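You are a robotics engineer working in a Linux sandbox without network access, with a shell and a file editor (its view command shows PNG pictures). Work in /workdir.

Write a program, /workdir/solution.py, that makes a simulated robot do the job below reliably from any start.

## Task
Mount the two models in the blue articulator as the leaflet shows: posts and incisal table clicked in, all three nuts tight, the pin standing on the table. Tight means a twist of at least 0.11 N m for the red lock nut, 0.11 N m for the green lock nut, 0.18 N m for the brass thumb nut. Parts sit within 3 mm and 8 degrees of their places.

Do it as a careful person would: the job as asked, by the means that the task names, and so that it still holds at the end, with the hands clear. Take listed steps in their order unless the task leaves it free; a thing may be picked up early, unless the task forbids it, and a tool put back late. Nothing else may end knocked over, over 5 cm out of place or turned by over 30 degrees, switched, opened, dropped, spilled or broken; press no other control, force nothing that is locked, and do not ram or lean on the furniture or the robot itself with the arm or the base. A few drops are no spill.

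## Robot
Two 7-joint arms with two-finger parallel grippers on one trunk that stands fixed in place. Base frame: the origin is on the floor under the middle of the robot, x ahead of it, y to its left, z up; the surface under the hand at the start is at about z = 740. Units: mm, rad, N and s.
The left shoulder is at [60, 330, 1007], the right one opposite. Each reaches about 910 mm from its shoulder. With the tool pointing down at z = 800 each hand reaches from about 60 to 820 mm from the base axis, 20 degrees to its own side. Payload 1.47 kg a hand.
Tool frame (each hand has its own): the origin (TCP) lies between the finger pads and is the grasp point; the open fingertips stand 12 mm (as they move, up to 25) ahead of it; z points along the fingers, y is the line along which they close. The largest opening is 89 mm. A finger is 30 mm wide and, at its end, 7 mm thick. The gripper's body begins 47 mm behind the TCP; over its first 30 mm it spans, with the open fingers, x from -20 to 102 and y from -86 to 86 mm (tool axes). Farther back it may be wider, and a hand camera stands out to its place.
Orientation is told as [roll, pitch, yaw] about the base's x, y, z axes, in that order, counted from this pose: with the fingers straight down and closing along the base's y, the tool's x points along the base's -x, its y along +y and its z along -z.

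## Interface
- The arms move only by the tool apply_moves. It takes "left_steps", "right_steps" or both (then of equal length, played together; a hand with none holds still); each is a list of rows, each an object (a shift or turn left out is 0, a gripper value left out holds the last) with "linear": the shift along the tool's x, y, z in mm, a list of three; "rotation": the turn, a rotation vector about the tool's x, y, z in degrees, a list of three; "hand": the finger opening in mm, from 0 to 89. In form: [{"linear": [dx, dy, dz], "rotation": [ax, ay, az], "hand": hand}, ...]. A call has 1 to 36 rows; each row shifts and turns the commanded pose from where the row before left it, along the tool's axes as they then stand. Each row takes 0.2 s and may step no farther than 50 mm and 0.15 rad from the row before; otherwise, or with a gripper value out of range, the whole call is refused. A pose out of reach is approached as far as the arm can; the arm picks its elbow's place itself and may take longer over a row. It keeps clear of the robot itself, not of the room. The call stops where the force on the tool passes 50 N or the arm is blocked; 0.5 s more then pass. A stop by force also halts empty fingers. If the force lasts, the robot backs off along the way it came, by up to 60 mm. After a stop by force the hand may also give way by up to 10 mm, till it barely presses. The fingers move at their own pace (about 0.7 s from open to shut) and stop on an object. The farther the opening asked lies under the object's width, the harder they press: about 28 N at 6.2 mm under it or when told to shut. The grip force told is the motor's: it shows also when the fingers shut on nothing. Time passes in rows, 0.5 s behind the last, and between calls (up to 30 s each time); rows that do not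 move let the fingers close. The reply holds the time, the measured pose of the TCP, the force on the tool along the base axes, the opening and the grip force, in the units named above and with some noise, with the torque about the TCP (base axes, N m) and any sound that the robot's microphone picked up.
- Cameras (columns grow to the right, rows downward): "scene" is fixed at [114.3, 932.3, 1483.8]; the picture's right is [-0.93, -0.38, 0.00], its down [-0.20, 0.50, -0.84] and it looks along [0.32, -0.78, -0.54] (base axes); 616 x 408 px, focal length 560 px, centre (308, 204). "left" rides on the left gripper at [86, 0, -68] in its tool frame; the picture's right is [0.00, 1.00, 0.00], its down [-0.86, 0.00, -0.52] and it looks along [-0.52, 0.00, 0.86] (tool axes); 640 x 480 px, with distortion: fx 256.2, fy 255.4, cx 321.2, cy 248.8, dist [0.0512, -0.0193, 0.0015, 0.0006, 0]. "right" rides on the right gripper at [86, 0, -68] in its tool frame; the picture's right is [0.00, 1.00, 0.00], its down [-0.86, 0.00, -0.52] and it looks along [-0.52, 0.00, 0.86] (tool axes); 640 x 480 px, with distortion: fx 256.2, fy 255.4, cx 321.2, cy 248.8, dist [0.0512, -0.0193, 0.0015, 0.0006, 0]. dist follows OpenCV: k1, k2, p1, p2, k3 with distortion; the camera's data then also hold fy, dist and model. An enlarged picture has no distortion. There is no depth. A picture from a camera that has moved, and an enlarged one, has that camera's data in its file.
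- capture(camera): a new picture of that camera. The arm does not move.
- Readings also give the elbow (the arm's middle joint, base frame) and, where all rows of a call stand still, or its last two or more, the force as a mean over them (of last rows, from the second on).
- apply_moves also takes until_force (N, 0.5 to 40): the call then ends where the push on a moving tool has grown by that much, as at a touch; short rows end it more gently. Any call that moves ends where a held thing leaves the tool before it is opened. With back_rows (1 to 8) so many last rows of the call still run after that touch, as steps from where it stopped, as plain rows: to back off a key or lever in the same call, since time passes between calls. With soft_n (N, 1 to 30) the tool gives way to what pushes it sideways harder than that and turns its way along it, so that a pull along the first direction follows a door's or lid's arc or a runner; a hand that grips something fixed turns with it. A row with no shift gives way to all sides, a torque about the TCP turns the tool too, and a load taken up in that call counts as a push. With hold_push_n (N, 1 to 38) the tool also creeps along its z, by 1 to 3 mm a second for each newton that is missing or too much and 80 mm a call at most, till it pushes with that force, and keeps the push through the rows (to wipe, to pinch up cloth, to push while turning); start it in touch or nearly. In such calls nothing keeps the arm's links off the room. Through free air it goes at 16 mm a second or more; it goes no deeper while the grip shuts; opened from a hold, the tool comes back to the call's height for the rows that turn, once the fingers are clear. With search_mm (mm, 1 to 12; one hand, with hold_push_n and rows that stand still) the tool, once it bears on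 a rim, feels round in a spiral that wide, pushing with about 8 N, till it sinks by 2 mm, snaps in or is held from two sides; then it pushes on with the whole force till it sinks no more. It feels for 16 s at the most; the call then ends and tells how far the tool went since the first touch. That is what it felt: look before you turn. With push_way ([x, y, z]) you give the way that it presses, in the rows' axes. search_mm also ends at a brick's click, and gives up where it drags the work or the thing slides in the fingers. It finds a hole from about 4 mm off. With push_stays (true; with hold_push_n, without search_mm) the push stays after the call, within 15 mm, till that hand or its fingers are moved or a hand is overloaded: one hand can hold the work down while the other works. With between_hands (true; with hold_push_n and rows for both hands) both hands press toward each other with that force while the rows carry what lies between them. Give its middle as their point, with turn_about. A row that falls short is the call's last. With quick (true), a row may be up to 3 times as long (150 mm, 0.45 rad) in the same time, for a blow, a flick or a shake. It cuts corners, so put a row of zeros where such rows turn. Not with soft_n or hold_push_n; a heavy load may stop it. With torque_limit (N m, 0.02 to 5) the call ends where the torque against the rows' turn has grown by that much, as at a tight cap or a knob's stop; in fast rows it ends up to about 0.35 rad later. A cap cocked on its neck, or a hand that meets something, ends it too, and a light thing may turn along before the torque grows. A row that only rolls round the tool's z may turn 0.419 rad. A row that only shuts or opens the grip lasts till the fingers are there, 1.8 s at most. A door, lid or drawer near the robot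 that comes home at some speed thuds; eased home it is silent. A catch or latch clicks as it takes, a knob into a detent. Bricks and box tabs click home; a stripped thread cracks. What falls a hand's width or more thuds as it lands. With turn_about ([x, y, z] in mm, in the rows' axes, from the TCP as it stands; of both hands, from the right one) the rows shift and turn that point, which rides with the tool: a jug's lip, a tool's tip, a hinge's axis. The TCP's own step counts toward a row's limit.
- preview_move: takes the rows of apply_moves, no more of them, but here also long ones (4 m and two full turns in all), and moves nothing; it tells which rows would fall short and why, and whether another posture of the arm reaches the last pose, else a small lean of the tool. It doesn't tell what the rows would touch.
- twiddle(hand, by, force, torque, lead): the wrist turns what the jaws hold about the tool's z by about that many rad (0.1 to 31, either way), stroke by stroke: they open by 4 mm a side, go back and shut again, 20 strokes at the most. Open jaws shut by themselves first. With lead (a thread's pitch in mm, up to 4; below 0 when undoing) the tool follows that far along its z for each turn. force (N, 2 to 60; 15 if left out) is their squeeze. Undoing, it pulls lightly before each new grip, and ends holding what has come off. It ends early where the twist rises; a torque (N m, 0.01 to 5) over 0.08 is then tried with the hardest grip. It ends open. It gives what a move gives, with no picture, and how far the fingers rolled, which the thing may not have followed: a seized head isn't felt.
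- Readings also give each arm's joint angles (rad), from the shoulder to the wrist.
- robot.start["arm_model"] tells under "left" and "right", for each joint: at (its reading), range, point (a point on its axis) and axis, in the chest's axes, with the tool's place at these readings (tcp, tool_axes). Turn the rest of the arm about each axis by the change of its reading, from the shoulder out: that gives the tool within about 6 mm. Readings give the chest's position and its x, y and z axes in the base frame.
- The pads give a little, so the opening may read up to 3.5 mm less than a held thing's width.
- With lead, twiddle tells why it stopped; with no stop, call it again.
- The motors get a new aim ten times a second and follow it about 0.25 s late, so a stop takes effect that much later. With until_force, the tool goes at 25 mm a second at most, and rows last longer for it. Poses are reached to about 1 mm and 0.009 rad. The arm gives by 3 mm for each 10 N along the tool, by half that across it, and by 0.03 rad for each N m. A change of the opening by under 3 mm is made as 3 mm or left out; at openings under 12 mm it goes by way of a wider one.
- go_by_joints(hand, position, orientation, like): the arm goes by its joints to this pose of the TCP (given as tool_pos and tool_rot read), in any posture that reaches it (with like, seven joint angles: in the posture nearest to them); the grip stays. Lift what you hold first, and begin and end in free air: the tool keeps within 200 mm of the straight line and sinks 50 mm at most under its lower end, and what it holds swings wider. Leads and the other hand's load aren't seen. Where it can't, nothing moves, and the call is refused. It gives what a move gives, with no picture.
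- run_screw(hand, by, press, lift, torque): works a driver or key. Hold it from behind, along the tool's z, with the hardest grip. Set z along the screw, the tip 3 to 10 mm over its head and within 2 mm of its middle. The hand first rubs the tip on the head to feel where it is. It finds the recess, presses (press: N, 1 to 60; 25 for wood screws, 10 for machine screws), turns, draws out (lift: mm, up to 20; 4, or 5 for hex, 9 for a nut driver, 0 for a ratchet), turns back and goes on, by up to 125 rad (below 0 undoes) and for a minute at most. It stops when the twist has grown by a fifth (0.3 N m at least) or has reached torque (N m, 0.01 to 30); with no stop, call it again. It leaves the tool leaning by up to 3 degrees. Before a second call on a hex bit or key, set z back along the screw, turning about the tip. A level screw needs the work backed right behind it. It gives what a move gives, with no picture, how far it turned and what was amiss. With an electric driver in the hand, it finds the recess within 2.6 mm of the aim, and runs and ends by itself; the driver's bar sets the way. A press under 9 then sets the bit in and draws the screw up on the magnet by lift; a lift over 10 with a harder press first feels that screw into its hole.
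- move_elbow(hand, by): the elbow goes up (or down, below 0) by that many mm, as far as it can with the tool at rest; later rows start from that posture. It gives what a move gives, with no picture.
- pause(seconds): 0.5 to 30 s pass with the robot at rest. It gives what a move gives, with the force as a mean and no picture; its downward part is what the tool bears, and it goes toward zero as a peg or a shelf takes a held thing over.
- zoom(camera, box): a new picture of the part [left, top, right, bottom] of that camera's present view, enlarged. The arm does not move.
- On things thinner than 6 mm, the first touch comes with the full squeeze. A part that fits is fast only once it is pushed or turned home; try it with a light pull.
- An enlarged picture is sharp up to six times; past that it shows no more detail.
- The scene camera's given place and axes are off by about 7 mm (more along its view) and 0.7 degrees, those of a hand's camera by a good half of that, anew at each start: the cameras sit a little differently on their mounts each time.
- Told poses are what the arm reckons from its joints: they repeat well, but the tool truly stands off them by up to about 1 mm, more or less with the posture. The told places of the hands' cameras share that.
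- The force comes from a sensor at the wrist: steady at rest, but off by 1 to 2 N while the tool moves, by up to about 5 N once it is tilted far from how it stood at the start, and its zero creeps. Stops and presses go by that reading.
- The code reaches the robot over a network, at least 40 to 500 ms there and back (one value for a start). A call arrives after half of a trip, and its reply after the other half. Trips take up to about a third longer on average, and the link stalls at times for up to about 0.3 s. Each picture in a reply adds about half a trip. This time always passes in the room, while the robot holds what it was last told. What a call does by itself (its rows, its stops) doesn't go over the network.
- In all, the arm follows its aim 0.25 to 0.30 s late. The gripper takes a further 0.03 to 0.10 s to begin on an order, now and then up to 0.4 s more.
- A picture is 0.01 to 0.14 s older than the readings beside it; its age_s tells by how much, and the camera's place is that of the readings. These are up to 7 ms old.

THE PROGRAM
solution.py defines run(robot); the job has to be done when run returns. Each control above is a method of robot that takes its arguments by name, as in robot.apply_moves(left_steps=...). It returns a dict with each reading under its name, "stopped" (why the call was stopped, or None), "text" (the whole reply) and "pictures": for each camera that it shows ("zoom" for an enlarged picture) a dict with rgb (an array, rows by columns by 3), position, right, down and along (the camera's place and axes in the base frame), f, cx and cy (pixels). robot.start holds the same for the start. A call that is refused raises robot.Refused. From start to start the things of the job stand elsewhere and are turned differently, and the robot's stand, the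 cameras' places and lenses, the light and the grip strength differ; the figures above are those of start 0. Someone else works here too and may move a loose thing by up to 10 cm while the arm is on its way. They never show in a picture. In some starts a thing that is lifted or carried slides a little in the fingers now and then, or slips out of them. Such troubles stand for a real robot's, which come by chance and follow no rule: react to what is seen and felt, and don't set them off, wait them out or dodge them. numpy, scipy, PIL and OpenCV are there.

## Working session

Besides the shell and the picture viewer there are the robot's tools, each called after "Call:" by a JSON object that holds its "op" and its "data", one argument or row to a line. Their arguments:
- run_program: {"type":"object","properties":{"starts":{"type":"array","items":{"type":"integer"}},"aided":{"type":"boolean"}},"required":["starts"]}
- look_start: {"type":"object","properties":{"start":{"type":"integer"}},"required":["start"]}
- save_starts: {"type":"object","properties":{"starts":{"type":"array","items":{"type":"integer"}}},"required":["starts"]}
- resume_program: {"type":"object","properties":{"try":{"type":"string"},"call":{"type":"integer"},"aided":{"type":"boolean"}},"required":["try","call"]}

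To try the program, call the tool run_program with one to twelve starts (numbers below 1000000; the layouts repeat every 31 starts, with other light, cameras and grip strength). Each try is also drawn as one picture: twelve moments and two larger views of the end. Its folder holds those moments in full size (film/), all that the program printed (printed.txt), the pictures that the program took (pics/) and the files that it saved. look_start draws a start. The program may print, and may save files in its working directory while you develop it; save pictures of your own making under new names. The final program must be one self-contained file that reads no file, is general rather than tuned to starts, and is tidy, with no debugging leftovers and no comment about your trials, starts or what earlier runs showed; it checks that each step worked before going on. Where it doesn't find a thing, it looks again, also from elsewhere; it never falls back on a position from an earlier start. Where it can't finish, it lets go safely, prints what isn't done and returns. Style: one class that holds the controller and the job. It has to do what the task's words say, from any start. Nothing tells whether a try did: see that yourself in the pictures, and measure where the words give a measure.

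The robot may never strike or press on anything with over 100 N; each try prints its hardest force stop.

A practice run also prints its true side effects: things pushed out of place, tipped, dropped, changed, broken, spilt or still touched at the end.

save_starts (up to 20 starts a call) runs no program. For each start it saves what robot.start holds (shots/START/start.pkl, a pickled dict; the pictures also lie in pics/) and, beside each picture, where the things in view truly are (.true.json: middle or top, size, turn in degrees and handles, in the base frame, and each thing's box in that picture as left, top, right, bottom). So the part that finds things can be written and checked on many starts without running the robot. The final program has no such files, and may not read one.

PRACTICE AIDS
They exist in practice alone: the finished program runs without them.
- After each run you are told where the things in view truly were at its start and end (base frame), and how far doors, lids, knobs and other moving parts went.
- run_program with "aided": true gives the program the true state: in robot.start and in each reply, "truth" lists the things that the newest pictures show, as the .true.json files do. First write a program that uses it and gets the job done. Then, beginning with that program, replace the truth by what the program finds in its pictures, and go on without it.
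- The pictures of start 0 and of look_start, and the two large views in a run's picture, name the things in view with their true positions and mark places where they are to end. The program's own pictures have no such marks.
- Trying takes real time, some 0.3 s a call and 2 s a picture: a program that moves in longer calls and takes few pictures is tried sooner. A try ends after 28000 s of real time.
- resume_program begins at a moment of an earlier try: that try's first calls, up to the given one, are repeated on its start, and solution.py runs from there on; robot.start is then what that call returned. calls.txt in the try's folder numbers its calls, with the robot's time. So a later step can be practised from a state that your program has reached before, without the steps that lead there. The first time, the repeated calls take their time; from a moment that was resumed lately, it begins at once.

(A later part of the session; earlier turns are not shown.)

```bash
cd /workdir && ls && cat build.sh && wc -l src/* && cat src/a_geo.py
```

```text
__pycache__
build.sh
dev
pics
runs
shots
solution.py
src
src_v1
src_v2
start0
tools_layout.py
#!/bin/bash
# usage: build.sh [experiment.py]
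cd /workdir
if [ -n "$1" ]; then cat src/a_geo.py src/b_parts.py src/c_*.py src/d_dev.py "$1" > solution.py; else cat src/a_geo.py src/b_parts.py src/c_*.py src/e_run.py > solution.py; fi
python3 -m py_compile solution.py
  463 src/a_geo.py
  223 src/b_parts.py
  794 src/c_job.py
  119 src/d_dev.py
    4 src/e_run.py
 1603 total
"""Mounts the two dental models in the blue articulator, step by step as its leaflet shows.

Parts are found by colour in pictures from the hand cameras and measured by fitting edge models
to enlarged pictures. Poses are 4 x 4 matrices; units are mm, rad and N.
"""
from functools import cache
from itertools import product
from types import SimpleNamespace

import cv2
import numpy as np
from scipy import ndimage
from scipy.interpolate import CubicSpline
from scipy.spatial import cKDTree
from scipy.spatial.transform import Rotation

DEG = np.pi / 180
TABLE = 740.0
VOXEL = 0.5


# ---------------------------------------------------------------- poses

def pose(shift=(0, 0, 0), turn=(0, 0, 0)):
    T = np.eye(4)
    T[:3, :3] = Rotation.from_rotvec(turn).as_matrix()
    T[:3, 3] = shift
    return T


def flat(x=0.0, y=0.0, z=0.0, yaw=0.0):
    return pose((x, y, z), (0, 0, yaw))


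def inv(T):
    return np.linalg.inv(T)


def apply(T, points):
    return np.asarray(points, float) @ T[:3, :3].T + T[:3, 3]


def unit(v):
    return v / np.maximum(np.linalg.norm(v, axis=-1, keepdims=True), 1e-9)


def turn_of(T):
    return Rotation.from_matrix(T[:3, :3]).as_rotvec()


def yaw_of(T):
    return np.arctan2(-T[0, 1], T[1, 1])


def upright(T):
    """The pose that a part would have there if it stood flat on the table."""
    return flat(*T[:2, 3], TABLE, yaw_of(T))


def lean_of(T):
    return np.arccos(np.clip(T[2, 2], -1, 1))


def standing(T):
    return lean_of(T) < 4 * DEG and T[2, 3] < TABLE + 2


def wrap(angle, period=2 * np.pi):
    return (angle + period / 2) % period - period / 2


def raised(T, height):
    return pose((0, 0, height)) @ T


def about(T, point, turn):
    """T turned about a point, both given in the base frame."""
    return pose(point, turn) @ pose(-np.asarray(point)) @ T


def gap(A, B):
    """Distance and angle between two poses."""
    return np.linalg.norm(A[:3, 3] - B[:3, 3]), np.linalg.norm(turn_of(inv(A) @ B))


def lattice(axes, span, step):
    """Shifts along the axes, up to span either way."""
    steps = np.arange(-round(span / step), round(span / step) + 1) * step
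    return np.array(list(product(steps, repeat=len(axes)))) @ np.asarray(axes, float)


def attitudes(fold, spacing):
    """Evenly spread turns of a thing that looks the same at fold turns about its z (0: at any)."""
    count, steps = int(4 * np.pi / spacing ** 2), int(2 * np.pi / spacing / fold) if fold else 1
    return [flat(yaw=2.39996 * k) @ pose(turn=(np.arccos(1 - (2 * k + 1) / count), 0, 0))
            @ flat(yaw=2 * np.pi * step / steps / max(fold, 1)) for k in range(count) for step in range(steps)]


def between(A, B, step=40.0, turn=0.13):
    """Evenly spaced poses on the straight way from A to B, without A."""
    distance, angle = gap(A, B)
    count = int(np.ceil(max(distance / step, angle / turn, 1e-3)))
    shift, twist = B[:3, 3] - A[:3, 3], turn_of(inv(A) @ B)
    return [pose(shift * k / count) @ A @ pose(turn=twist * k / count) for k in range(1, count + 1)]


# ---------------------------------------------------------------- edge models

def circle(radius, x=0.0, y=0.0, corners=40):
    a = np.arange(corners) * 2 * np.pi / corners
    return np.c_[x + radius * np.cos(a), y + radius * np.sin(a)]


def rounded(corners, radii):
    corners, out = np.array(corners, float), []
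    for a, b, c, r in zip(np.roll(corners, 1, 0), corners, np.roll(corners, -1, 0),
                          np.broadcast_to(radii, len(corners))):
        if r <= 0:
            out.append(b)
            continue
        u, v = unit(a - b), unit(c - b)
        half = np.arccos(u @ v) / 2
        middle, arc = b + unit(u + v) * r / np.sin(half), np.pi - 2 * half
        first, last = b + u * r / np.tan(half) - middle, b + v * r / np.tan(half) - middle
        out += [middle + (first * np.sin((1 - t) * arc) + last * np.sin(t * arc)) / np.sin(arc)
                for t in np.linspace(0, 1, 5 if arc > 0.7 else 2)]
    return np.array(out)


def box(width, depth, x=0.0, y=0.0, radius=0.0):
    return rounded(np.array([[1, -1], [1, 1], [-1, 1], [-1, -1]]) * [width / 2, depth / 2] + [x, y], radius)


def mirrored(half, radii):
    return rounded(np.r_[half, np.array(half)[::-1] * [-1, 1]], radii + radii[::-1])


def solid(low, z0, z1, high=None, cut=False, show='tbs', at=np.eye(4), weight=1.0):
    """A prism or frustum, or a hole if cut. show picks its edges: top, bottom and sides."""
    return SimpleNamespace(low=low, high=low if high is None else high, z0=z0, z1=z1, cut=cut,
                           show=show, at=at, weight=weight)


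def solid_edges(s, spacing=1.3):
    """Points along a solid's edges, each with its tangent and the normals of its two faces."""
    n = len(s.low)
    low, high = np.c_[s.low, np.full(n, s.z0)], np.c_[s.high, np.full(n, s.z1)]
    low_next, high_next, up = np.roll(low, -1, 0), np.roll(high, -1, 0), np.tile([0, 0, 1.0], (n, 1))
    side = unit(np.cross(low_next - low, high - low)) * (-1 if s.cut else 1)
    before, always = np.roll(side, 1, 0), np.ones(n, bool)
    kinds = {'t': (high, high_next, side, up, side + up, always),
             'b': (low, low_next, side, -up, side + up, always),
             's': (low, high, side, before, side + before, (side * before).sum(1) < 0.6)}
    a, b, face1, face2, out, sharp = (np.concatenate(c) for c in zip(*(kinds[k] for k in s.show)))
    length = np.linalg.norm(b - a, axis=1)
    counts = np.maximum(1, np.round(length / spacing)).astype(int)
    i = np.repeat(np.arange(len(a)), counts)
    t = np.concatenate([(np.arange(k) + 0.5) / k for k in counts])[:, None]
    R = s.at[:3, :3].T
    return (apply(s.at, a[i] * (1 - t) + b[i] * t), unit(b - a)[i] @ R, face1[i] @ R, face2[i] @ R,
            unit(out)[i] @ R, sharp[i], s.weight * np.minimum(length / counts / spacing, 1)[i])


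def model(*solids):
    """Edge points to fit, voxels to tell what is hidden, and a point cloud to keep clear of."""
    m = SimpleNamespace()
    m.points, m.tangent, m.face1, m.face2, m.out, m.sharp, m.weight = (
        np.concatenate(c) for c in zip(*(solid_edges(s) for s in solids if s.show)))
    m.corners = np.concatenate([apply(s.at, np.c_[ring, np.full(len(ring), z)]) for s in solids
                                if not s.cut for ring, z in ((s.low, s.z0), (s.high, s.z1))])
    m.low, m.high = m.corners.min(0), m.corners.max(0)
    m.middle, m.radius = (m.low + m.high) / 2, np.linalg.norm(m.high - m.low) / 2
    m.voxels = np.zeros(np.ceil((m.high - m.low) / VOXEL).astype(int), bool)
    for s in solids:
        origin = np.r_[s.low, s.high].min(0)
        size = np.ceil((np.r_[s.low, s.high].max(0) - origin) * 4).astype(int) + 1
        for z in np.arange(s.z0 + 0.15, s.z1, 0.4):
            ring = s.low + (s.high - s.low) * (z - s.z0) / (s.z1 - s.z0)
            mask = np.zeros(size[::-1], np.uint8)
            cv2.fillPoly(mask, [np.round((ring - origin) * 4).astype(np.int32)], 1)
            if not s.cut:
                mask = cv2.erode(mask, np.ones((3, 3), np.uint8), borderValue=0)
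            xy = np.argwhere(mask.T) / 4 + origin
            cells = np.floor((apply(s.at, np.c_[xy, np.full(len(xy), z)]) - m.low) / VOXEL).astype(int)
            cells = cells[((cells >= 0) & (cells < m.voxels.shape)).all(1)]
            m.voxels[tuple(cells.T)] = not s.cut
    skin = np.argwhere(m.voxels & ~ndimage.binary_erosion(m.voxels))
    m.cloud = m.low + (skin[np.unique(skin // 9, axis=0, return_index=True)[1]] + 0.5) * VOXEL
    return m


def blocked(m, points, eye):
    """Which of the points the model hides from the eye, all in the model's own frame."""
    ray = unit(eye - points)
    ray[np.abs(ray) < 1e-6] = 1e-6
    a, b = (m.low - points) / ray, (m.high - points) / ray
    enter = np.maximum(np.minimum(a, b).max(1), 0)
    leave = np.minimum(np.maximum(a, b).min(1), np.linalg.norm(eye - points, axis=1))
    hidden, k = np.zeros(len(points), bool), np.flatnonzero(leave > enter)
    if len(k):
        inside = (leave - enter)[k, None]
        t = enter[k, None] + inside * np.linspace(0, 1, int(inside.max() / 0.9) + 2)
        cells = ((points[k, None] + t[..., None] * ray[k, None] - m.low) / VOXEL).astype(int)
        cells = np.clip(cells, 0, np.array(m.voxels.shape) - 1)
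        hidden[k] = m.voxels[cells[..., 0], cells[..., 1], cells[..., 2]].any(1)
    return hidden


def visible(shot, m, T, every=1):
    """Indices of the edge points that the shot shows, with its others, (model, pose) pairs, in the way."""
    eye = apply(inv(T), shot.camera[:3, 3])
    ray = unit(eye - m.points)
    facing1, facing2 = (ray * m.face1).sum(1), (ray * m.face2).sum(1)
    shown = np.where(m.sharp, np.maximum(facing1, facing2) > 0.05, facing1 * facing2 < 0)
    k = np.flatnonzero(shown & (np.abs((ray * m.tangent).sum(1)) < 0.95))[::every]
    k = k[~blocked(m, m.points[k] + 0.7 * m.out[k], eye)]
    for other, at in shot.others:
        k = k[~blocked(other, apply(inv(at) @ T, m.points[k] + 0.7 * m.out[k]), apply(inv(at), shot.camera[:3, 3]))]
    return k


# ---------------------------------------------------------------- fitting models to pictures

def project(shot, points, camera=None):
    """Pixels and depths of points in an undistorted picture."""
    d = apply(inv(shot.camera if camera is None else camera), points)
    depth = np.maximum(d[..., 2], 1.0)
    return shot.f * d[..., :2] / depth[..., None] + [shot.cx, shot.cy], depth


def sample(image, pixels):
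    pixels = pixels.astype(np.float32)
    return cv2.remap(image, pixels[..., 0], pixels[..., 1], cv2.INTER_LINEAR, borderMode=cv2.BORDER_REPLICATE)


def find_edges(shot, m, T, reach):
    """For each edge point in view, the three strongest colour steps across it within reach."""
    k = visible(shot, m, T)
    pixels, depth = project(shot, apply(T, m.points[k]))
    inside = (pixels > 4).all(1) & (pixels < np.array(shot.image.shape[1::-1]) - 5).all(1)
    k, pixels, scale = k[inside], pixels[inside], depth[inside] / shot.f
    if len(k) < 12:
        return None
    along = unit(project(shot, apply(T, m.points[k] + 0.2 * m.tangent[k]))[0] - pixels)
    across = along[:, ::-1] * [1, -1]
    length = int(np.ceil(reach / np.median(scale))) + 3
    s = np.arange(-length, length + 1.0)
    line = pixels[:, None] + s[:, None] * across[:, None]
    profile = np.mean([sample(shot.image, line + a * along[:, None]) for a in (-3, -1.5, 0, 1.5, 3)], 0)
    step = np.linalg.norm(profile[:, 2:] - profile[:, :-2], axis=2)
    step /= np.sqrt(np.linalg.norm(profile.mean(1), axis=1) + 30)[:, None]
    a, b, c = step[:, :-2], step[:, 1:-1], step[:, 2:]
    peak = np.where((b >= a) & (b > c), b, 0)
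    row, best = np.arange(len(k))[:, None], np.argsort(-peak, 1)[:, :3]
    fine = np.clip(0.5 * (a - c)[row, best] / np.minimum((a - 2 * b + c)[row, best], -1e-6), -0.5, 0.5)
    g = peak[row, best]
    return SimpleNamespace(shot=shot, points=m.points[k], weight=m.weight[k], across=across, scale=scale,
                           at=(pixels * across).sum(1)[:, None] + s[2:-2][best] + fine,
                           strength=g ** 2 / (g ** 2 + 0.2) * np.sqrt(g / np.maximum(g[:, :1], 1e-6)))


def edge_errors(edges, T, camera=None):
    pixels = project(edges.shot, apply(T, edges.points), camera)[0]
    return ((pixels * edges.across).sum(1)[:, None] - edges.at) * edges.scale[:, None]


def solve(errors, edges, x, spread, tolerance):
    """Robust step on the unknowns x, held to zero by their spread. Also tells the share of edges met."""
    now = errors(x)
    slope = np.stack([(errors(x + 1e-3 * d) - now)[:, 0] / 1e-3 for d in np.diag(spread)], 1)
    strength, weight = np.concatenate([e.strength for e in edges]), np.concatenate([e.weight for e in edges])
    row, step = np.arange(len(now)), np.zeros(len(x))
    for _ in range(10):
        match = strength / (1 + ((now + (slope @ step)[:, None]) / tolerance) ** 2) ** 2
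        best = match.argmax(1)
        w = match[row, best] * weight / 0.4 ** 2
        step = -np.linalg.solve(slope.T @ (slope * w[:, None]) + np.eye(len(x)),
                                slope.T @ (w * now[row, best]) + x / spread)
    return x + step * spread, match[row, best] @ weight / weight.sum()


def refine(shots, m, T, spread, reach=2.5):
    """Fits the pose near T; spread is the doubt in its shifts and turns. Returns it and its score."""
    def moved(x):
        return T @ pose(m.middle) @ pose(x[:3], x[3:]) @ pose(-m.middle)

    x, score = np.zeros(6), 0.0
    finest = max(0.7, 2.2 * project(shots[0], apply(T, m.middle))[1] / shots[0].f)
    for width in np.maximum([reach, 0.6 * reach, 0.4 * reach, 0, 0], finest):
        edges = list(filter(None, (find_edges(shot, m, moved(x), width) for shot in shots)))
        if not edges:
            return T, 0.0
        x, score = solve(lambda y: np.concatenate([edge_errors(e, moved(y)) for e in edges]), edges, x,
                         np.array(spread), 0.4 * width)
    return moved(x), score


def edge_maps(shot, shrink):
    """How clearly an edge of each of eight directions passes near each pixel of the shrunk picture."""
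    image = cv2.resize(shot.image, None, fx=shrink, fy=shrink, interpolation=cv2.INTER_AREA)
    dx, dy = cv2.Sobel(image, -1, 1, 0) / 4, cv2.Sobel(image, -1, 0, 1) / 4
    level = np.linalg.norm(cv2.blur(image, (3, 3)), axis=2) + 30
    steps = [np.linalg.norm(dx * np.cos(a) + dy * np.sin(a), axis=2) for a in np.arange(8) * np.pi / 8]
    maps = []
    for k in range(8):
        g = np.maximum(steps[k] - 1.3 * steps[k - 4], 0) ** 2 / level
        g = g / (g + 0.6)
        maps.append(0.5 * (cv2.GaussianBlur(g, (0, 0), 0.8) + cv2.dilate(g, np.ones((3, 3), np.uint8))))
    return np.pad(maps, ((0, 0), (1, 1), (1, 1)))


def search(shots, m, poses, shifts, step, keep=3, detail=500):
    """Slides each pose over the pictures' edges, by shifts about a step apart. Returns the best few that differ."""
    shrinks = [min(1.0, 1.3 * project(shot, apply(poses[0], m.middle))[1] / shot.f / step) for shot in shots]
    layers, found = [(shot, shrink, edge_maps(shot, shrink)) for shot, shrink in zip(shots, shrinks)], []
    for T in poses:
        met, shown = np.zeros(len(shifts)), 0.0
        for shot, shrink, maps in layers:
            k = visible(shot, m, T, 1 + len(m.points) // detail)
            points = apply(T, m.points[k])
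            along = project(shot, apply(T, m.points[k] + 0.2 * m.tangent[k]))[0] - project(shot, points)[0]
            direction = np.round(np.arctan2(along[:, 0], -along[:, 1]) * 8 / np.pi).astype(int) % 8
            pixels = ((project(shot, points + shifts[:, None])[0] + 0.5) * shrink + 1).astype(int)
            u, v = np.clip(pixels[..., 0], 0, maps.shape[2] - 1), np.clip(pixels[..., 1], 0, maps.shape[1] - 1)
            met, shown = met + maps[direction, v, u] @ m.weight[k], shown + m.weight[k].sum()
        if shown > 3:
            found.append((met.max() / shown ** 0.7, pose(shifts[met.argmax()]) @ T))
    best = []
    for _, T in sorted(found, key=lambda f: -f[0]):
        if len(best) < keep and all(np.dot(gap(T, B), [1, m.radius]) > 4 * step for B in best):
            best.append(T)
    return best


def fit_any_way(shots, m, fold, anchor, point):
    """Fits a model that may lie any way up, with its anchor near the point. Returns the pose and its score."""
    step, space = max(1.5, m.radius / 12), np.eye(3)
    poses = [pose(point) @ turn @ pose(-anchor) for turn in attitudes(fold, 11 * DEG)]
    poses = [T for T in poses if apply(T, m.cloud)[:, 2].min() > TABLE - 14]
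    poses = search(shots[:1], m, poses, lattice(shots[0].camera[:3, :2].T, 10, step), step, 200, 250)
    poses = search(shots, m, poses, lattice(space, 4 * step, step), step, 16, 250)
    fits = []
    for T in poses:
        near = [about(T, apply(T, m.middle), turn) for turn in lattice(space, 0.08, 0.08)]
        for T in search(shots, m, near, lattice(space, step, step / 2), step / 2, 1, 250):
            for reach in (step, 1.5):
                T, score = refine(shots, m, T, (3, 3, 3, 0.1, 0.1, 0.1 if fold else 1e-4), reach)
            shown = sum(m.weight[visible(shot, m, T)].sum() for shot in shots)
            if apply(T, m.cloud)[:, 2].min() > TABLE - 2:
                fits.append((score * shown ** 0.3, T, score))
    return max(fits, key=lambda fit: fit[0], default=(0, pose(point), 0.0))[1:]


# ---------------------------------------------------------------- wide views of the table

CELL = 3.0
GRID = np.stack(np.meshgrid(np.arange(270, 1000, CELL), np.arange(-660, 540, CELL), indexing='ij'), -1)

# Lowest and highest brightness, redness and blueness, as logarithms of their ratio to the table's.
COLOURS = {'table': ((-0.7, -0.08, -0.07), (0.2, 0.07, 0.06)), 'blue': ((-1.2, -0.5, 0.17), (0.6, 0.0, 0.7)),
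           'white': ((0.12, 0.07, -0.04), (1.5, 0.24, 0.13)), 'black': ((-2.5, 0.05, -0.01), (-0.1, 0.26, 0.18)),
           'yellow': ((-1.4, 0.09, -1.5), (1.2, 0.55, -0.06)), 'purple': ((-1.2, 0.2, 0.25), (0.7, 1.0, 1.2)),
           'mint': ((0.17, -0.09, -0.11), (0.9, 0.08, 0.05)), 'green': ((-1.8, -1.5, -1.2), (0.4, -0.14, -0.11)),
           'red': ((-1.8, 0.4, -0.25), (0.6, 2.5, 0.22))}


def from_above(view, image, height):
    """The image laid onto the grid at a height over the table; zero where the view doesn't reach."""
    pixels, depth = project(view, np.dstack([GRID, np.full(GRID.shape[:2], TABLE + height)]))
    seen = (pixels > 1).all(2) & (pixels < np.array(image.shape[1::-1]) - 2).all(2) & (depth > 50)
    return (sample(image.astype(np.float32), pixels).T * seen.T).T


def tones(view):
    """Each pixel's colour relative to that of the table near it, which takes out light and colour cast."""
    def smooth(image, width):
        small = cv2.resize(image.astype(np.float32), None, fx=0.25, fy=0.25, interpolation=cv2.INTER_AREA)
        return cv2.resize(cv2.GaussianBlur(small, (0, 0), width / 4), image.shape[1::-1])

    red, green, blue = np.log(view.image + 4).transpose(2, 0, 1)
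    tone = np.dstack([(red + green + blue) / 3, red - green, blue - green])
    ahead = from_above(view, tone, 0)[(GRID[..., 0] < 760) & (np.abs(GRID[..., 1]) < 450)]
    table = usual = np.median(ahead[ahead[:, 0] > np.log(45)], 0)
    for width, tolerance in ((60, 0.6), (35, 0.35), (22, 0.2)):
        weight = np.exp(-(((tone - table)[..., 0] / tolerance) ** 2 + ((tone - usual)[..., 1] / 0.05) ** 2
                          + ((tone - usual)[..., 2] / 0.04) ** 2) / 2)
        table = (smooth(tone * weight[..., None], width) + 0.1 * table) / (smooth(weight, width)[..., None] + 0.1)
    return tone - table


def painted(view, colour):
    low, high = COLOURS[colour]
    return ((view.tones > low) & (view.tones < high)).all(2)


def spots(view, m, colour, fold):
    """The two likeliest places of a part, with their scores: its colour within its outline and table round it."""
    height = 0.7 * np.percentile(m.cloud[:, 2], 90)
    inner, outer = (from_above(view, painted(view, c), height) for c in (colour, 'table'))
    outline = np.c_[m.low[:2] + np.argwhere(m.voxels.any(2))[::3] * VOXEL] @ np.eye(2, 3)
    half = int(np.linalg.norm(outline, axis=1).max() / CELL) + 8
    yaws, scores = np.arange(0, 360 / fold if fold else 1, 10) * DEG, []
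    for yaw in yaws:
        inside = np.zeros((2 * half + 1,) * 2, bool)
        inside[tuple(np.round(apply(flat(yaw=yaw), outline)[:, :2] / CELL).astype(int).T + half)] = True
        ring = np.abs(ndimage.distance_transform_edt(~inside) * CELL - 10) < 5
        scores.append(cv2.filter2D(inner, -1, inside / inside.sum()) * cv2.filter2D(outer, -1, ring / ring.sum()) ** 2)
    best, turn, found = np.max(scores, 0), np.argmax(scores, 0), []
    for _ in range(2):
        cell = np.unravel_index(best.argmax(), best.shape)
        found.append((best[cell], flat(*GRID[cell], TABLE, yaws[turn[cell]])))
        best[np.linalg.norm(GRID - GRID[cell], axis=2) < half * CELL] = 0
    return found


def cover(view, mask, known, value):
    """Paints over the (model, pose) pairs in a mask of the view."""
    mask = mask.astype(np.uint8)
    for m, T in known:
        hull = cv2.convexHull(project(view, apply(T, m.corners))[0].round().astype(np.int32))
        cv2.polylines(cv2.fillConvexPoly(mask, hull, value), [hull], True, value, 9)
    return mask


def lumps(views, colour, alike, cloud):
    """Middles and sizes of what has this colour in most views, apart from the (model, pose) pairs alike and the cloud."""
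    levels = np.arange(3, 125, 4)
    masks = [cover(view, painted(view, colour), alike, 0) for view in views]
    votes = sum(np.dstack([from_above(view, mask, level) for level in levels]) for view, mask in zip(views, masks))
    cells = np.argwhere(votes > max(1.4, 0.6 * len(views) - 0.4))
    points = np.c_[GRID[cells[:, 0], cells[:, 1]], TABLE + levels[cells[:, 2]]]
    free, filled = cKDTree(cloud).query(points)[0] > 5.5, np.zeros(votes.shape, bool)
    filled[tuple(cells[free].T)] = True
    labels, weights = ndimage.label(filled)[0][tuple(cells.T)], votes[tuple(cells.T)] ** 6
    return [(np.average(points[labels == k], 0, weights[labels == k]), (labels == k).sum())
            for k in np.unique(labels[free]) if (labels == k).sum() > 8]


def relief(views, known):
    """Points on whatever else stands on the table; known are the (model, pose) pairs to leave out.

    Space is empty where a view sees table through it. Wide things are taken for leaflets that lean back.
    """
    levels = np.arange(0, 55, 6)
    empty = np.zeros(GRID.shape[:2] + levels.shape, bool)
    for view in views:
        even = ndimage.morphological_gradient(view.tones[..., 0], 3) < 0.13
        bare = cover(view, ndimage.binary_opening(painted(view, 'table') & even, np.ones((9, 9))), known, 1)
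        empty |= np.dstack([from_above(view, bare, level) > 0.5 for level in levels])
    taken = ndimage.binary_opening(~empty[..., 0], np.ones((3, 3)))
    heights = ndimage.maximum_filter(taken * 6.0 * np.cumprod(~empty, 2).sum(2), 7) * taken
    heights = ndimage.grey_closing(heights, 7)
    wide = ndimage.maximum_filter(ndimage.minimum_filter(taken, 31), 31) & (GRID[..., 0] > 500)
    behind = np.zeros(GRID.shape[1])
    for row in range(len(GRID)):
        behind = (behind + CELL) * wide[row]
        heights[row] = np.where(wide[row], 1.38 * behind + 3, heights[row])
    heights, places = heights[::2, ::2], GRID[::2, ::2]
    lowest = ndimage.minimum_filter(heights, 3)
    layers = [(heights > z) & (lowest < z) for z in range(3, 300, 9)]
    return np.concatenate([np.c_[places[heights > 0], TABLE + heights[heights > 0]]] + [
        np.c_[places[wall], np.full(wall.sum(), TABLE + 3.0 + 9 * k)] for k, wall in enumerate(layers)])
```

```bash
cd /workdir && cat src/b_parts.py
```

```text
# ---------------------------------------------------------------- the parts
# Each part's origin lies under its axis or key, y points to the articulator's back, z up.

def frame_model():
    solids = [solid(mirrored([(17.2, -78.7), (35.4, -21.9), (60.8, 35.1), (60.8, 65.75)], [5.9] * 4), 0, 12, show='ts'),
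              solid(box(11.9, 11.9, 0, -62), 12, 18, box(9.8, 9.8, 0, -62))]
    for side in (-1, 1):
        solids += [solid(box(22.8, 22.8, 46 * side, 50, 2.9), 12, 20.9),
                   solid(box(14.7, 14.7, 46 * side, 50), 4, 20.9, cut=True, show='t'),
                   solid(circle(2.75, 19 * side, 0, 16), 12, 15, show='sb'),
                   solid(circle(2.75, 19 * side, 0, 16), 15, 17.1, circle(1.45, 19 * side, 0, 16), show='t')]
    return model(*solids)


def key(z):
    return solid(box(23.8, 9.8), z, z + 4.4, box(20.9, 6.9), weight=1.5)


def cast_outline():
    half = [(13.7, -24.7), (24.5, -13.3), (30.8, 2.3), (30.8, 25.7)]
    return rounded([(0, -28.0)] + half + [(-x, y) for x, y in half[::-1]], [6, 6, 6, 6, 2, 2, 6, 6, 6])


def teeth(z0, z1, show):
    row = [(2.6, -20.5, 4.2, 5.3, 5), (7.4, -18.9, 4.6, 5.1, 25), (12.1, -15.3, 5.5, 6.0, 45),
           (16.4, -11.1, 5.8, 6.7, 55), (19.3, -5.4, 5.6, 7.1, 68), (21.9, 2.7, 8.7, 9.1, 78),
           (23.4, 11.8, 7.6, 8.9, 85)]
    return [solid(box(w, d, radius=0.42 * min(w, d)), z0, z1, show=show, weight=0.3,
                  at=flat(side * x, y, 0, side * turn * DEG)) for x, y, w, d, turn in row for side in (-1, 1)]


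def arch_band(half_width):
    half = np.array([(8.4, -18.6), (15.45, -12.3), (20.65, -2), (23.2, 10), (24, 20.15)])
    line = np.r_[half[::-1] * [-1, 1], [(0, -20.6)], half]
    s = np.r_[0, np.cumsum(np.linalg.norm(np.diff(line, axis=0), axis=1))]
    curve, t = CubicSpline(s, line), np.linspace(0, s[-1], 45)
    out = half_width * unit(curve(t, 1))[:, ::-1] * [1, -1]
    return np.r_[curve(t) + out, (curve(t) - out)[::-1]]


def arm_model():
    outline = mirrored([(11.5, -72), (16.9, -19.4), (16.9, 18.65), (33.9, 42.85), (33.9, 54.9)], [4, 0, 0, 4, 4])
    axles = [solid(circle(4, corners=24), 33.9, 55.8, show='ts', at=pose((0, 49.8, 4), (0, side * np.pi / 2, 0)),
                   weight=0.5) for side in (-1, 1)]
    return model(solid(outline, 0, 8, show='ts'), solid(box(13, 13), 0, 8, cut=True, show='t'),
                 solid(circle(8, 0, -62, 28), 8, 16.2), solid(circle(4.9, 0, -62, 20), 0, 16.2, cut=True, show='t'),
                 *axles)


def stud(radius, z0, z1, y=0.0):
    return [solid(circle(radius, 0, y, 20), z0, z1 - 1.7, show='bs'),
            solid(circle(radius, 0, y, 20), z1 - 1.7, z1, circle(radius - 1, 0, y, 20), show='t')]


def post_model():
    return model(solid(box(13.7, 13.7), 0, 62.2, show='bs'), solid(box(13.8, 25.7, 0, 3.1), 62.2, 72.5, show='bs'),
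                 solid(box(13.8, 5.2, 0, -7.15), 72.5, 81.8, box(13.8, 4, 0, -7.1)),
                 solid(box(13.8, 11.4, 0, 10.25), 72.5, 81.8, box(13.8, 10, 0, 10.2)), *stud(2.5, 81.8, 94, 10.2))


def nut_model(radius, bore):
    return model(solid(circle(radius), 0, 3, show='bs'), solid(circle(radius - 1.5), 3, 5, show=''),
                 solid(circle(radius - 0.1), 5, 14, show='s'), solid(circle(radius - 0.65), 13, 14.2, show='t'),
                 solid(circle(bore, corners=20), 0, 14.2, cut=True, show='t', weight=2))


def holds(turns, width, floor, depth, x=0.0, y=0.0):
    """Ways to grip a part: across this width at x, y, with the pads covering it from floor to floor + depth."""
    return [SimpleNamespace(turn=turn * DEG, width=width, floor=floor, depth=depth, x=x, y=y) for turn in turns]


def part(shape, fold, colour, seat=None, grips=(), spare=(), entry=9, snug=None, tilt=16, rest=0.0):
    """A part looks the same at fold turns (0: any), and belongs at seat in the frame.

    It is set in with one of its grips, the hand leaning by tilt degrees at most; spare grips serve to move it about.
    On its way in it may touch from the height entry on, and has little play from snug on.
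    Until it is fastened it stands rest above its seat. Of a tall part only the head has its colour.
    """
    tall = shape.high[2] > 60
    return SimpleNamespace(model=shape, fold=fold, colour=colour, seat=seat, grips=list(grips), spare=list(spare),
                           entry=entry, snug=snug or entry, tilt=tilt, rest=rest, tall=tall,
                           head=shape.cloud[shape.cloud[:, 2] > 68 * tall].mean(0))


def make_parts():
    anyhow, across, along = range(0, 360, 15), (90, 270), (0, 180)
    post, lock_nut = post_model(), nut_model(12.4, 2.86)
    black = model(solid(circle(26), 0, 7.9), key(7.9),
                  *(solid(circle(3.4, x, 0, 20), 0, 7.9, cut=True, show='t', weight=1.5) for x in (-19, 19)))
    white = model(solid(circle(26), 0, 8), solid(box(12, 12), 8, 14.5, box(10, 10), weight=1.5), *stud(3, 14.5, 30.1))
    record = model(solid(arch_band(8), 0, 8.2), solid(arch_band(4.75), 5.7, 8.2, arch_band(6.25), cut=True, show='tb',
                                                      weight=0.4))
    pin = model(solid(circle(1, corners=20), 0, 5, circle(3, corners=20), show='s'),
                solid(circle(3, corners=20), 5, 72.4, show='s'), solid(circle(6.9, corners=28), 72.4, 85.7))
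    sockets = [h for x in (-46, 46) for h in holds(across + along, 22.8, 13.5, 7.4, x, 50)]
    posts = [h for x in (-46, 46) for h in holds(across, 13.8, 40, 20, x, 50)]
    stem, shaft = holds(across, 13.8, 47, 30, y=1), holds(along, 13.7, 28, 28)
    corners = holds((40, 220), 63, 1.3, 7, -7.5, -1.5) + holds((140, 320), 63, 1.3, 7, 7.5, -1.5)
    return {
        'frame': part(frame_model(), 1, 'blue', grips=posts, spare=sockets),
        'rack': part(model(solid(box(140, 44, radius=4), 0, 24.1, show='ts')), 2, 'white'),
        'black plate': part(black, 2, 'black', flat(z=12), holds(anyhow, 52, 1.5, 6.5)),
        'incisal table': part(model(solid(box(27.8, 27.8, radius=3.8), 0, 14.9)), 4, 'black', flat(0, -62, 12),
                              holds(across + along, 27.8, 2.5, 12), entry=10, rest=1),
        'lower model': part(model(solid(cast_outline(), 0, 11.1), *teeth(11.1, 21.7, 't')), 1, 'yellow', flat(z=20.5),
                            holds(across, 61.6, 1.5, 9.5, y=11), holds(along, 53, 1.5, 9.5, y=-0.9)),
        'bite record': part(record, 1, 'purple', flat(z=40.3), holds(across, 63.5, 1.3, 7, y=11), corners),
        'upper model': part(model(solid(cast_outline(), 12.5, 23.2), key(23.2), *teeth(0, 12.5, '')), 1, 'mint',
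                            flat(z=45.7), holds(across, 61.6, 12, 11, y=11), holds(along, 53, 12, 11, y=-0.9)),
        'white plate': part(white, 4, 'white', flat(z=69.1), holds(anyhow, 52, 1.5, 6.5), tilt=0),
        'green post': part(post, 1, 'green', flat(46, 50, 4), stem, shaft, entry=24, tilt=40, rest=1.8),
        'red post': part(post, 1, 'red', flat(-46, 50, 4), stem, shaft, entry=24, tilt=40, rest=1.8),
        'upper arm': part(arm_model(), 1, 'blue', flat(z=76.5), holds(across, 33.8, 1.3, 6.7, y=3),
                          holds((0, 30, 150, 180, 210, 330), 16, 9.3, 6.9, y=-62), entry=27, snug=11, rest=0.4),
        'green nut': part(lock_nut, 0, 'green', flat(46, 60.2, 85.8), holds(anyhow, 24.8, 4, 10), entry=18, tilt=0, rest=4.7),
        'red nut': part(lock_nut, 0, 'red', flat(-46, 60.2, 85.8), holds(anyhow, 24.8, 4, 10), entry=18, tilt=0, rest=4.7),
        'brass nut': part(nut_model(13.9, 3.37), 0, 'yellow', flat(z=84.5), holds(anyhow, 27.8, 4, 10), entry=20, tilt=0,
                          rest=6.3),
        'pin': part(pin, 0, 'black', flat(0, -62, 27), holds(anyhow, 13.8, 71.5, 14), entry=72, tilt=40, rest=0.4),
    }


ORDER = ('black plate', 'incisal table', 'lower model', 'bite record', 'upper model', 'white plate', 'green post',
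         'red post', 'upper arm', 'green nut', 'red nut', 'brass nut', 'pin')
RACKED = {'green post': flat(-52, 0, 6.4), 'red post': flat(0, 0, 6.4), 'pin': flat(48, 0, 6.4)}
BASES = {'upper arm': 'white plate', 'green nut': 'green post', 'red nut': 'red post', 'brass nut': 'white plate',
         'pin': 'upper arm'}
CLICKS = {'incisal table': 14.9, 'green post': 81.8, 'red post': 81.8}  # the height of the face to press on
THREADS = {'green nut': (0.8, 0.2), 'red nut': (0.8, 0.2), 'brass nut': (1.0, 0.27)}  # pitch, and twist in N m


# ---------------------------------------------------------------- the hands

SIDE = {'left': 1, 'right': -1}
DOWN = np.diag([-1.0, 1, -1, 1])
MOUNT = np.array([[0, -0.8563, -0.5165, 86], [1, 0, 0, 0], [0, -0.5165, 0.8563, -68], [0, 0, 0, 1.0]])


def tool_pose(position, yaw, tilt=0.0):
    """Fingers down, then tilted toward the camera's side; at yaw 0 that side faces the robot."""
    return flat(*position, yaw) @ pose(turn=(0, tilt, 0)) @ DOWN


def fingertip(opening):
    """How far the fingertips stand ahead of the TCP; they swing on 55 mm links."""
    return np.sqrt(55 ** 2 - (opening / 2 - 9) ** 2) - 30


def hand_boxes(opening):
    """Fingers, knuckles, body, camera and wrist, as low and high corners for the tool's half with y > 0."""
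    tip, y = fingertip(opening), opening / 2
    return np.array([[(-15, y, tip - 19), (15, y + 7, tip)],
                     [(-16, y, tip - 42), (16, y + 13, tip - 19)],
                     [(-18, y, tip - 55), (18, y + 25, tip - 42)],
                     [(-20, 0, -110), (20, y + 42, tip - 55)],
                     [(55, 0, -125), (110, 25, -47)],
                     [(-48, 0, -300), (48, 55, -77)]])


@cache
def finger_model(opening):
    return model(*(solid(box(high[0] - low[0], high[1] - low[1] + 1, 0, side * (low[1] + high[1]) / 2),
                         low[2], high[2] + 0.5) for low, high in hand_boxes(opening)[:3] for side in (-1, 1)))


def hand_clearance(T, opening, cloud):
    local = apply(inv(T), cloud[(np.abs(cloud[:, :2] - apply(T, (0, 0, -135))[:2]) < 190).all(1)])
    local[:, 1] = np.abs(local[:, 1])
    low, high = hand_boxes(opening).transpose(1, 0, 2)[:, :, None]
    outside = np.maximum(np.maximum(low - local, local - high), 0)
    return np.sqrt((outside ** 2).sum(2).min(initial=1e4))


def heights(T, opening):
    """How far the fingers' rounded ends, and the rest of the hand, stand over the table."""
    low, high = hand_boxes(opening).transpose(1, 0, 2)
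    low[:, 1] = -high[:, 1]
    lowest = np.minimum(low * T[2, :3], high * T[2, :3]).sum(1) + T[2, 3] - TABLE
    return lowest[0] + 3 * (abs(T[2, 0]) + abs(T[2, 2]) - 1), lowest[1:].min()


def grasp(hold, tilt):
    """The tool's pose in a part's frame; on a low part the fingers' lowest corner is at the hold's floor."""
    aside = min(10.0, 30 * tilt) if hold.depth < 13 else 0.0
    anchor = (-aside, 0, fingertip(hold.width) - hold.depth / 2)
    T = tool_pose((hold.x, hold.y, hold.floor + hold.depth / 2), hold.turn, tilt) @ pose(-np.array(anchor))
    lowest = apply(T, [(x, 0, fingertip(hold.width) - 3) for x in (-12, 12)])[:, 2].min() - 3
    return raised(T, hold.floor - lowest) if hold.depth < 13 else T


def grasps(grips, tilt):
    return [(hold, grasp(hold, lean * DEG)) for lean in range(0, tilt + 1, 4) for hold in grips]


def pinches(hold, source):
    """Grasps from all sides for a part that lies at source, with the fingers just clear of the table."""
    middle, tip, found = (hold.x, hold.y, hold.floor + hold.depth / 2), fingertip(hold.width), []
    for tilt in range(-180, 180, 6):
        T = source @ tool_pose(middle, hold.turn, tilt * DEG)
        T = T @ pose((np.clip(20 * T[2, 0], -7, 7), 0, 9 - tip))
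        T = raised(T, max(0.0, 1.3 - heights(T, hold.width + 12)[0]))
        x, _, z = apply(inv(T) @ source, middle)
        if lean_of(T @ DOWN) < 75 * DEG and abs(x) < 13 and z < tip - 2:
            found.append((hold, inv(source) @ T))
    return found


def landings(p, hold, spots):
    """Poses in which a held part touches the table at the spots, upright or tipped about the closing line."""
    axis, found = flat(yaw=hold.turn)[:3, 1], []
    for angle in [0] + [way * a for a in ((60, 75, 90) if p.tall else range(8, 181, 8)) for way in (-1, 1)]:
        T = pose(turn=axis * angle * DEG) @ pose(-p.model.middle)
        found += [spot @ raised(T, -apply(T, p.model.corners)[:, 2].min()) for spot in spots]
    return found


def drawback(p, T):
    """What speaks against letting go of a part in this pose: a squat one drops onto its base unless it leans far."""
    lean = lean_of(T) / DEG
    if p.tall:
        return 0.0 if lean < 5 else 250 + abs(lean - 90)
    return 0.8 * lean + 100 * np.clip((lean - 58) / 15, 0, 2)
```

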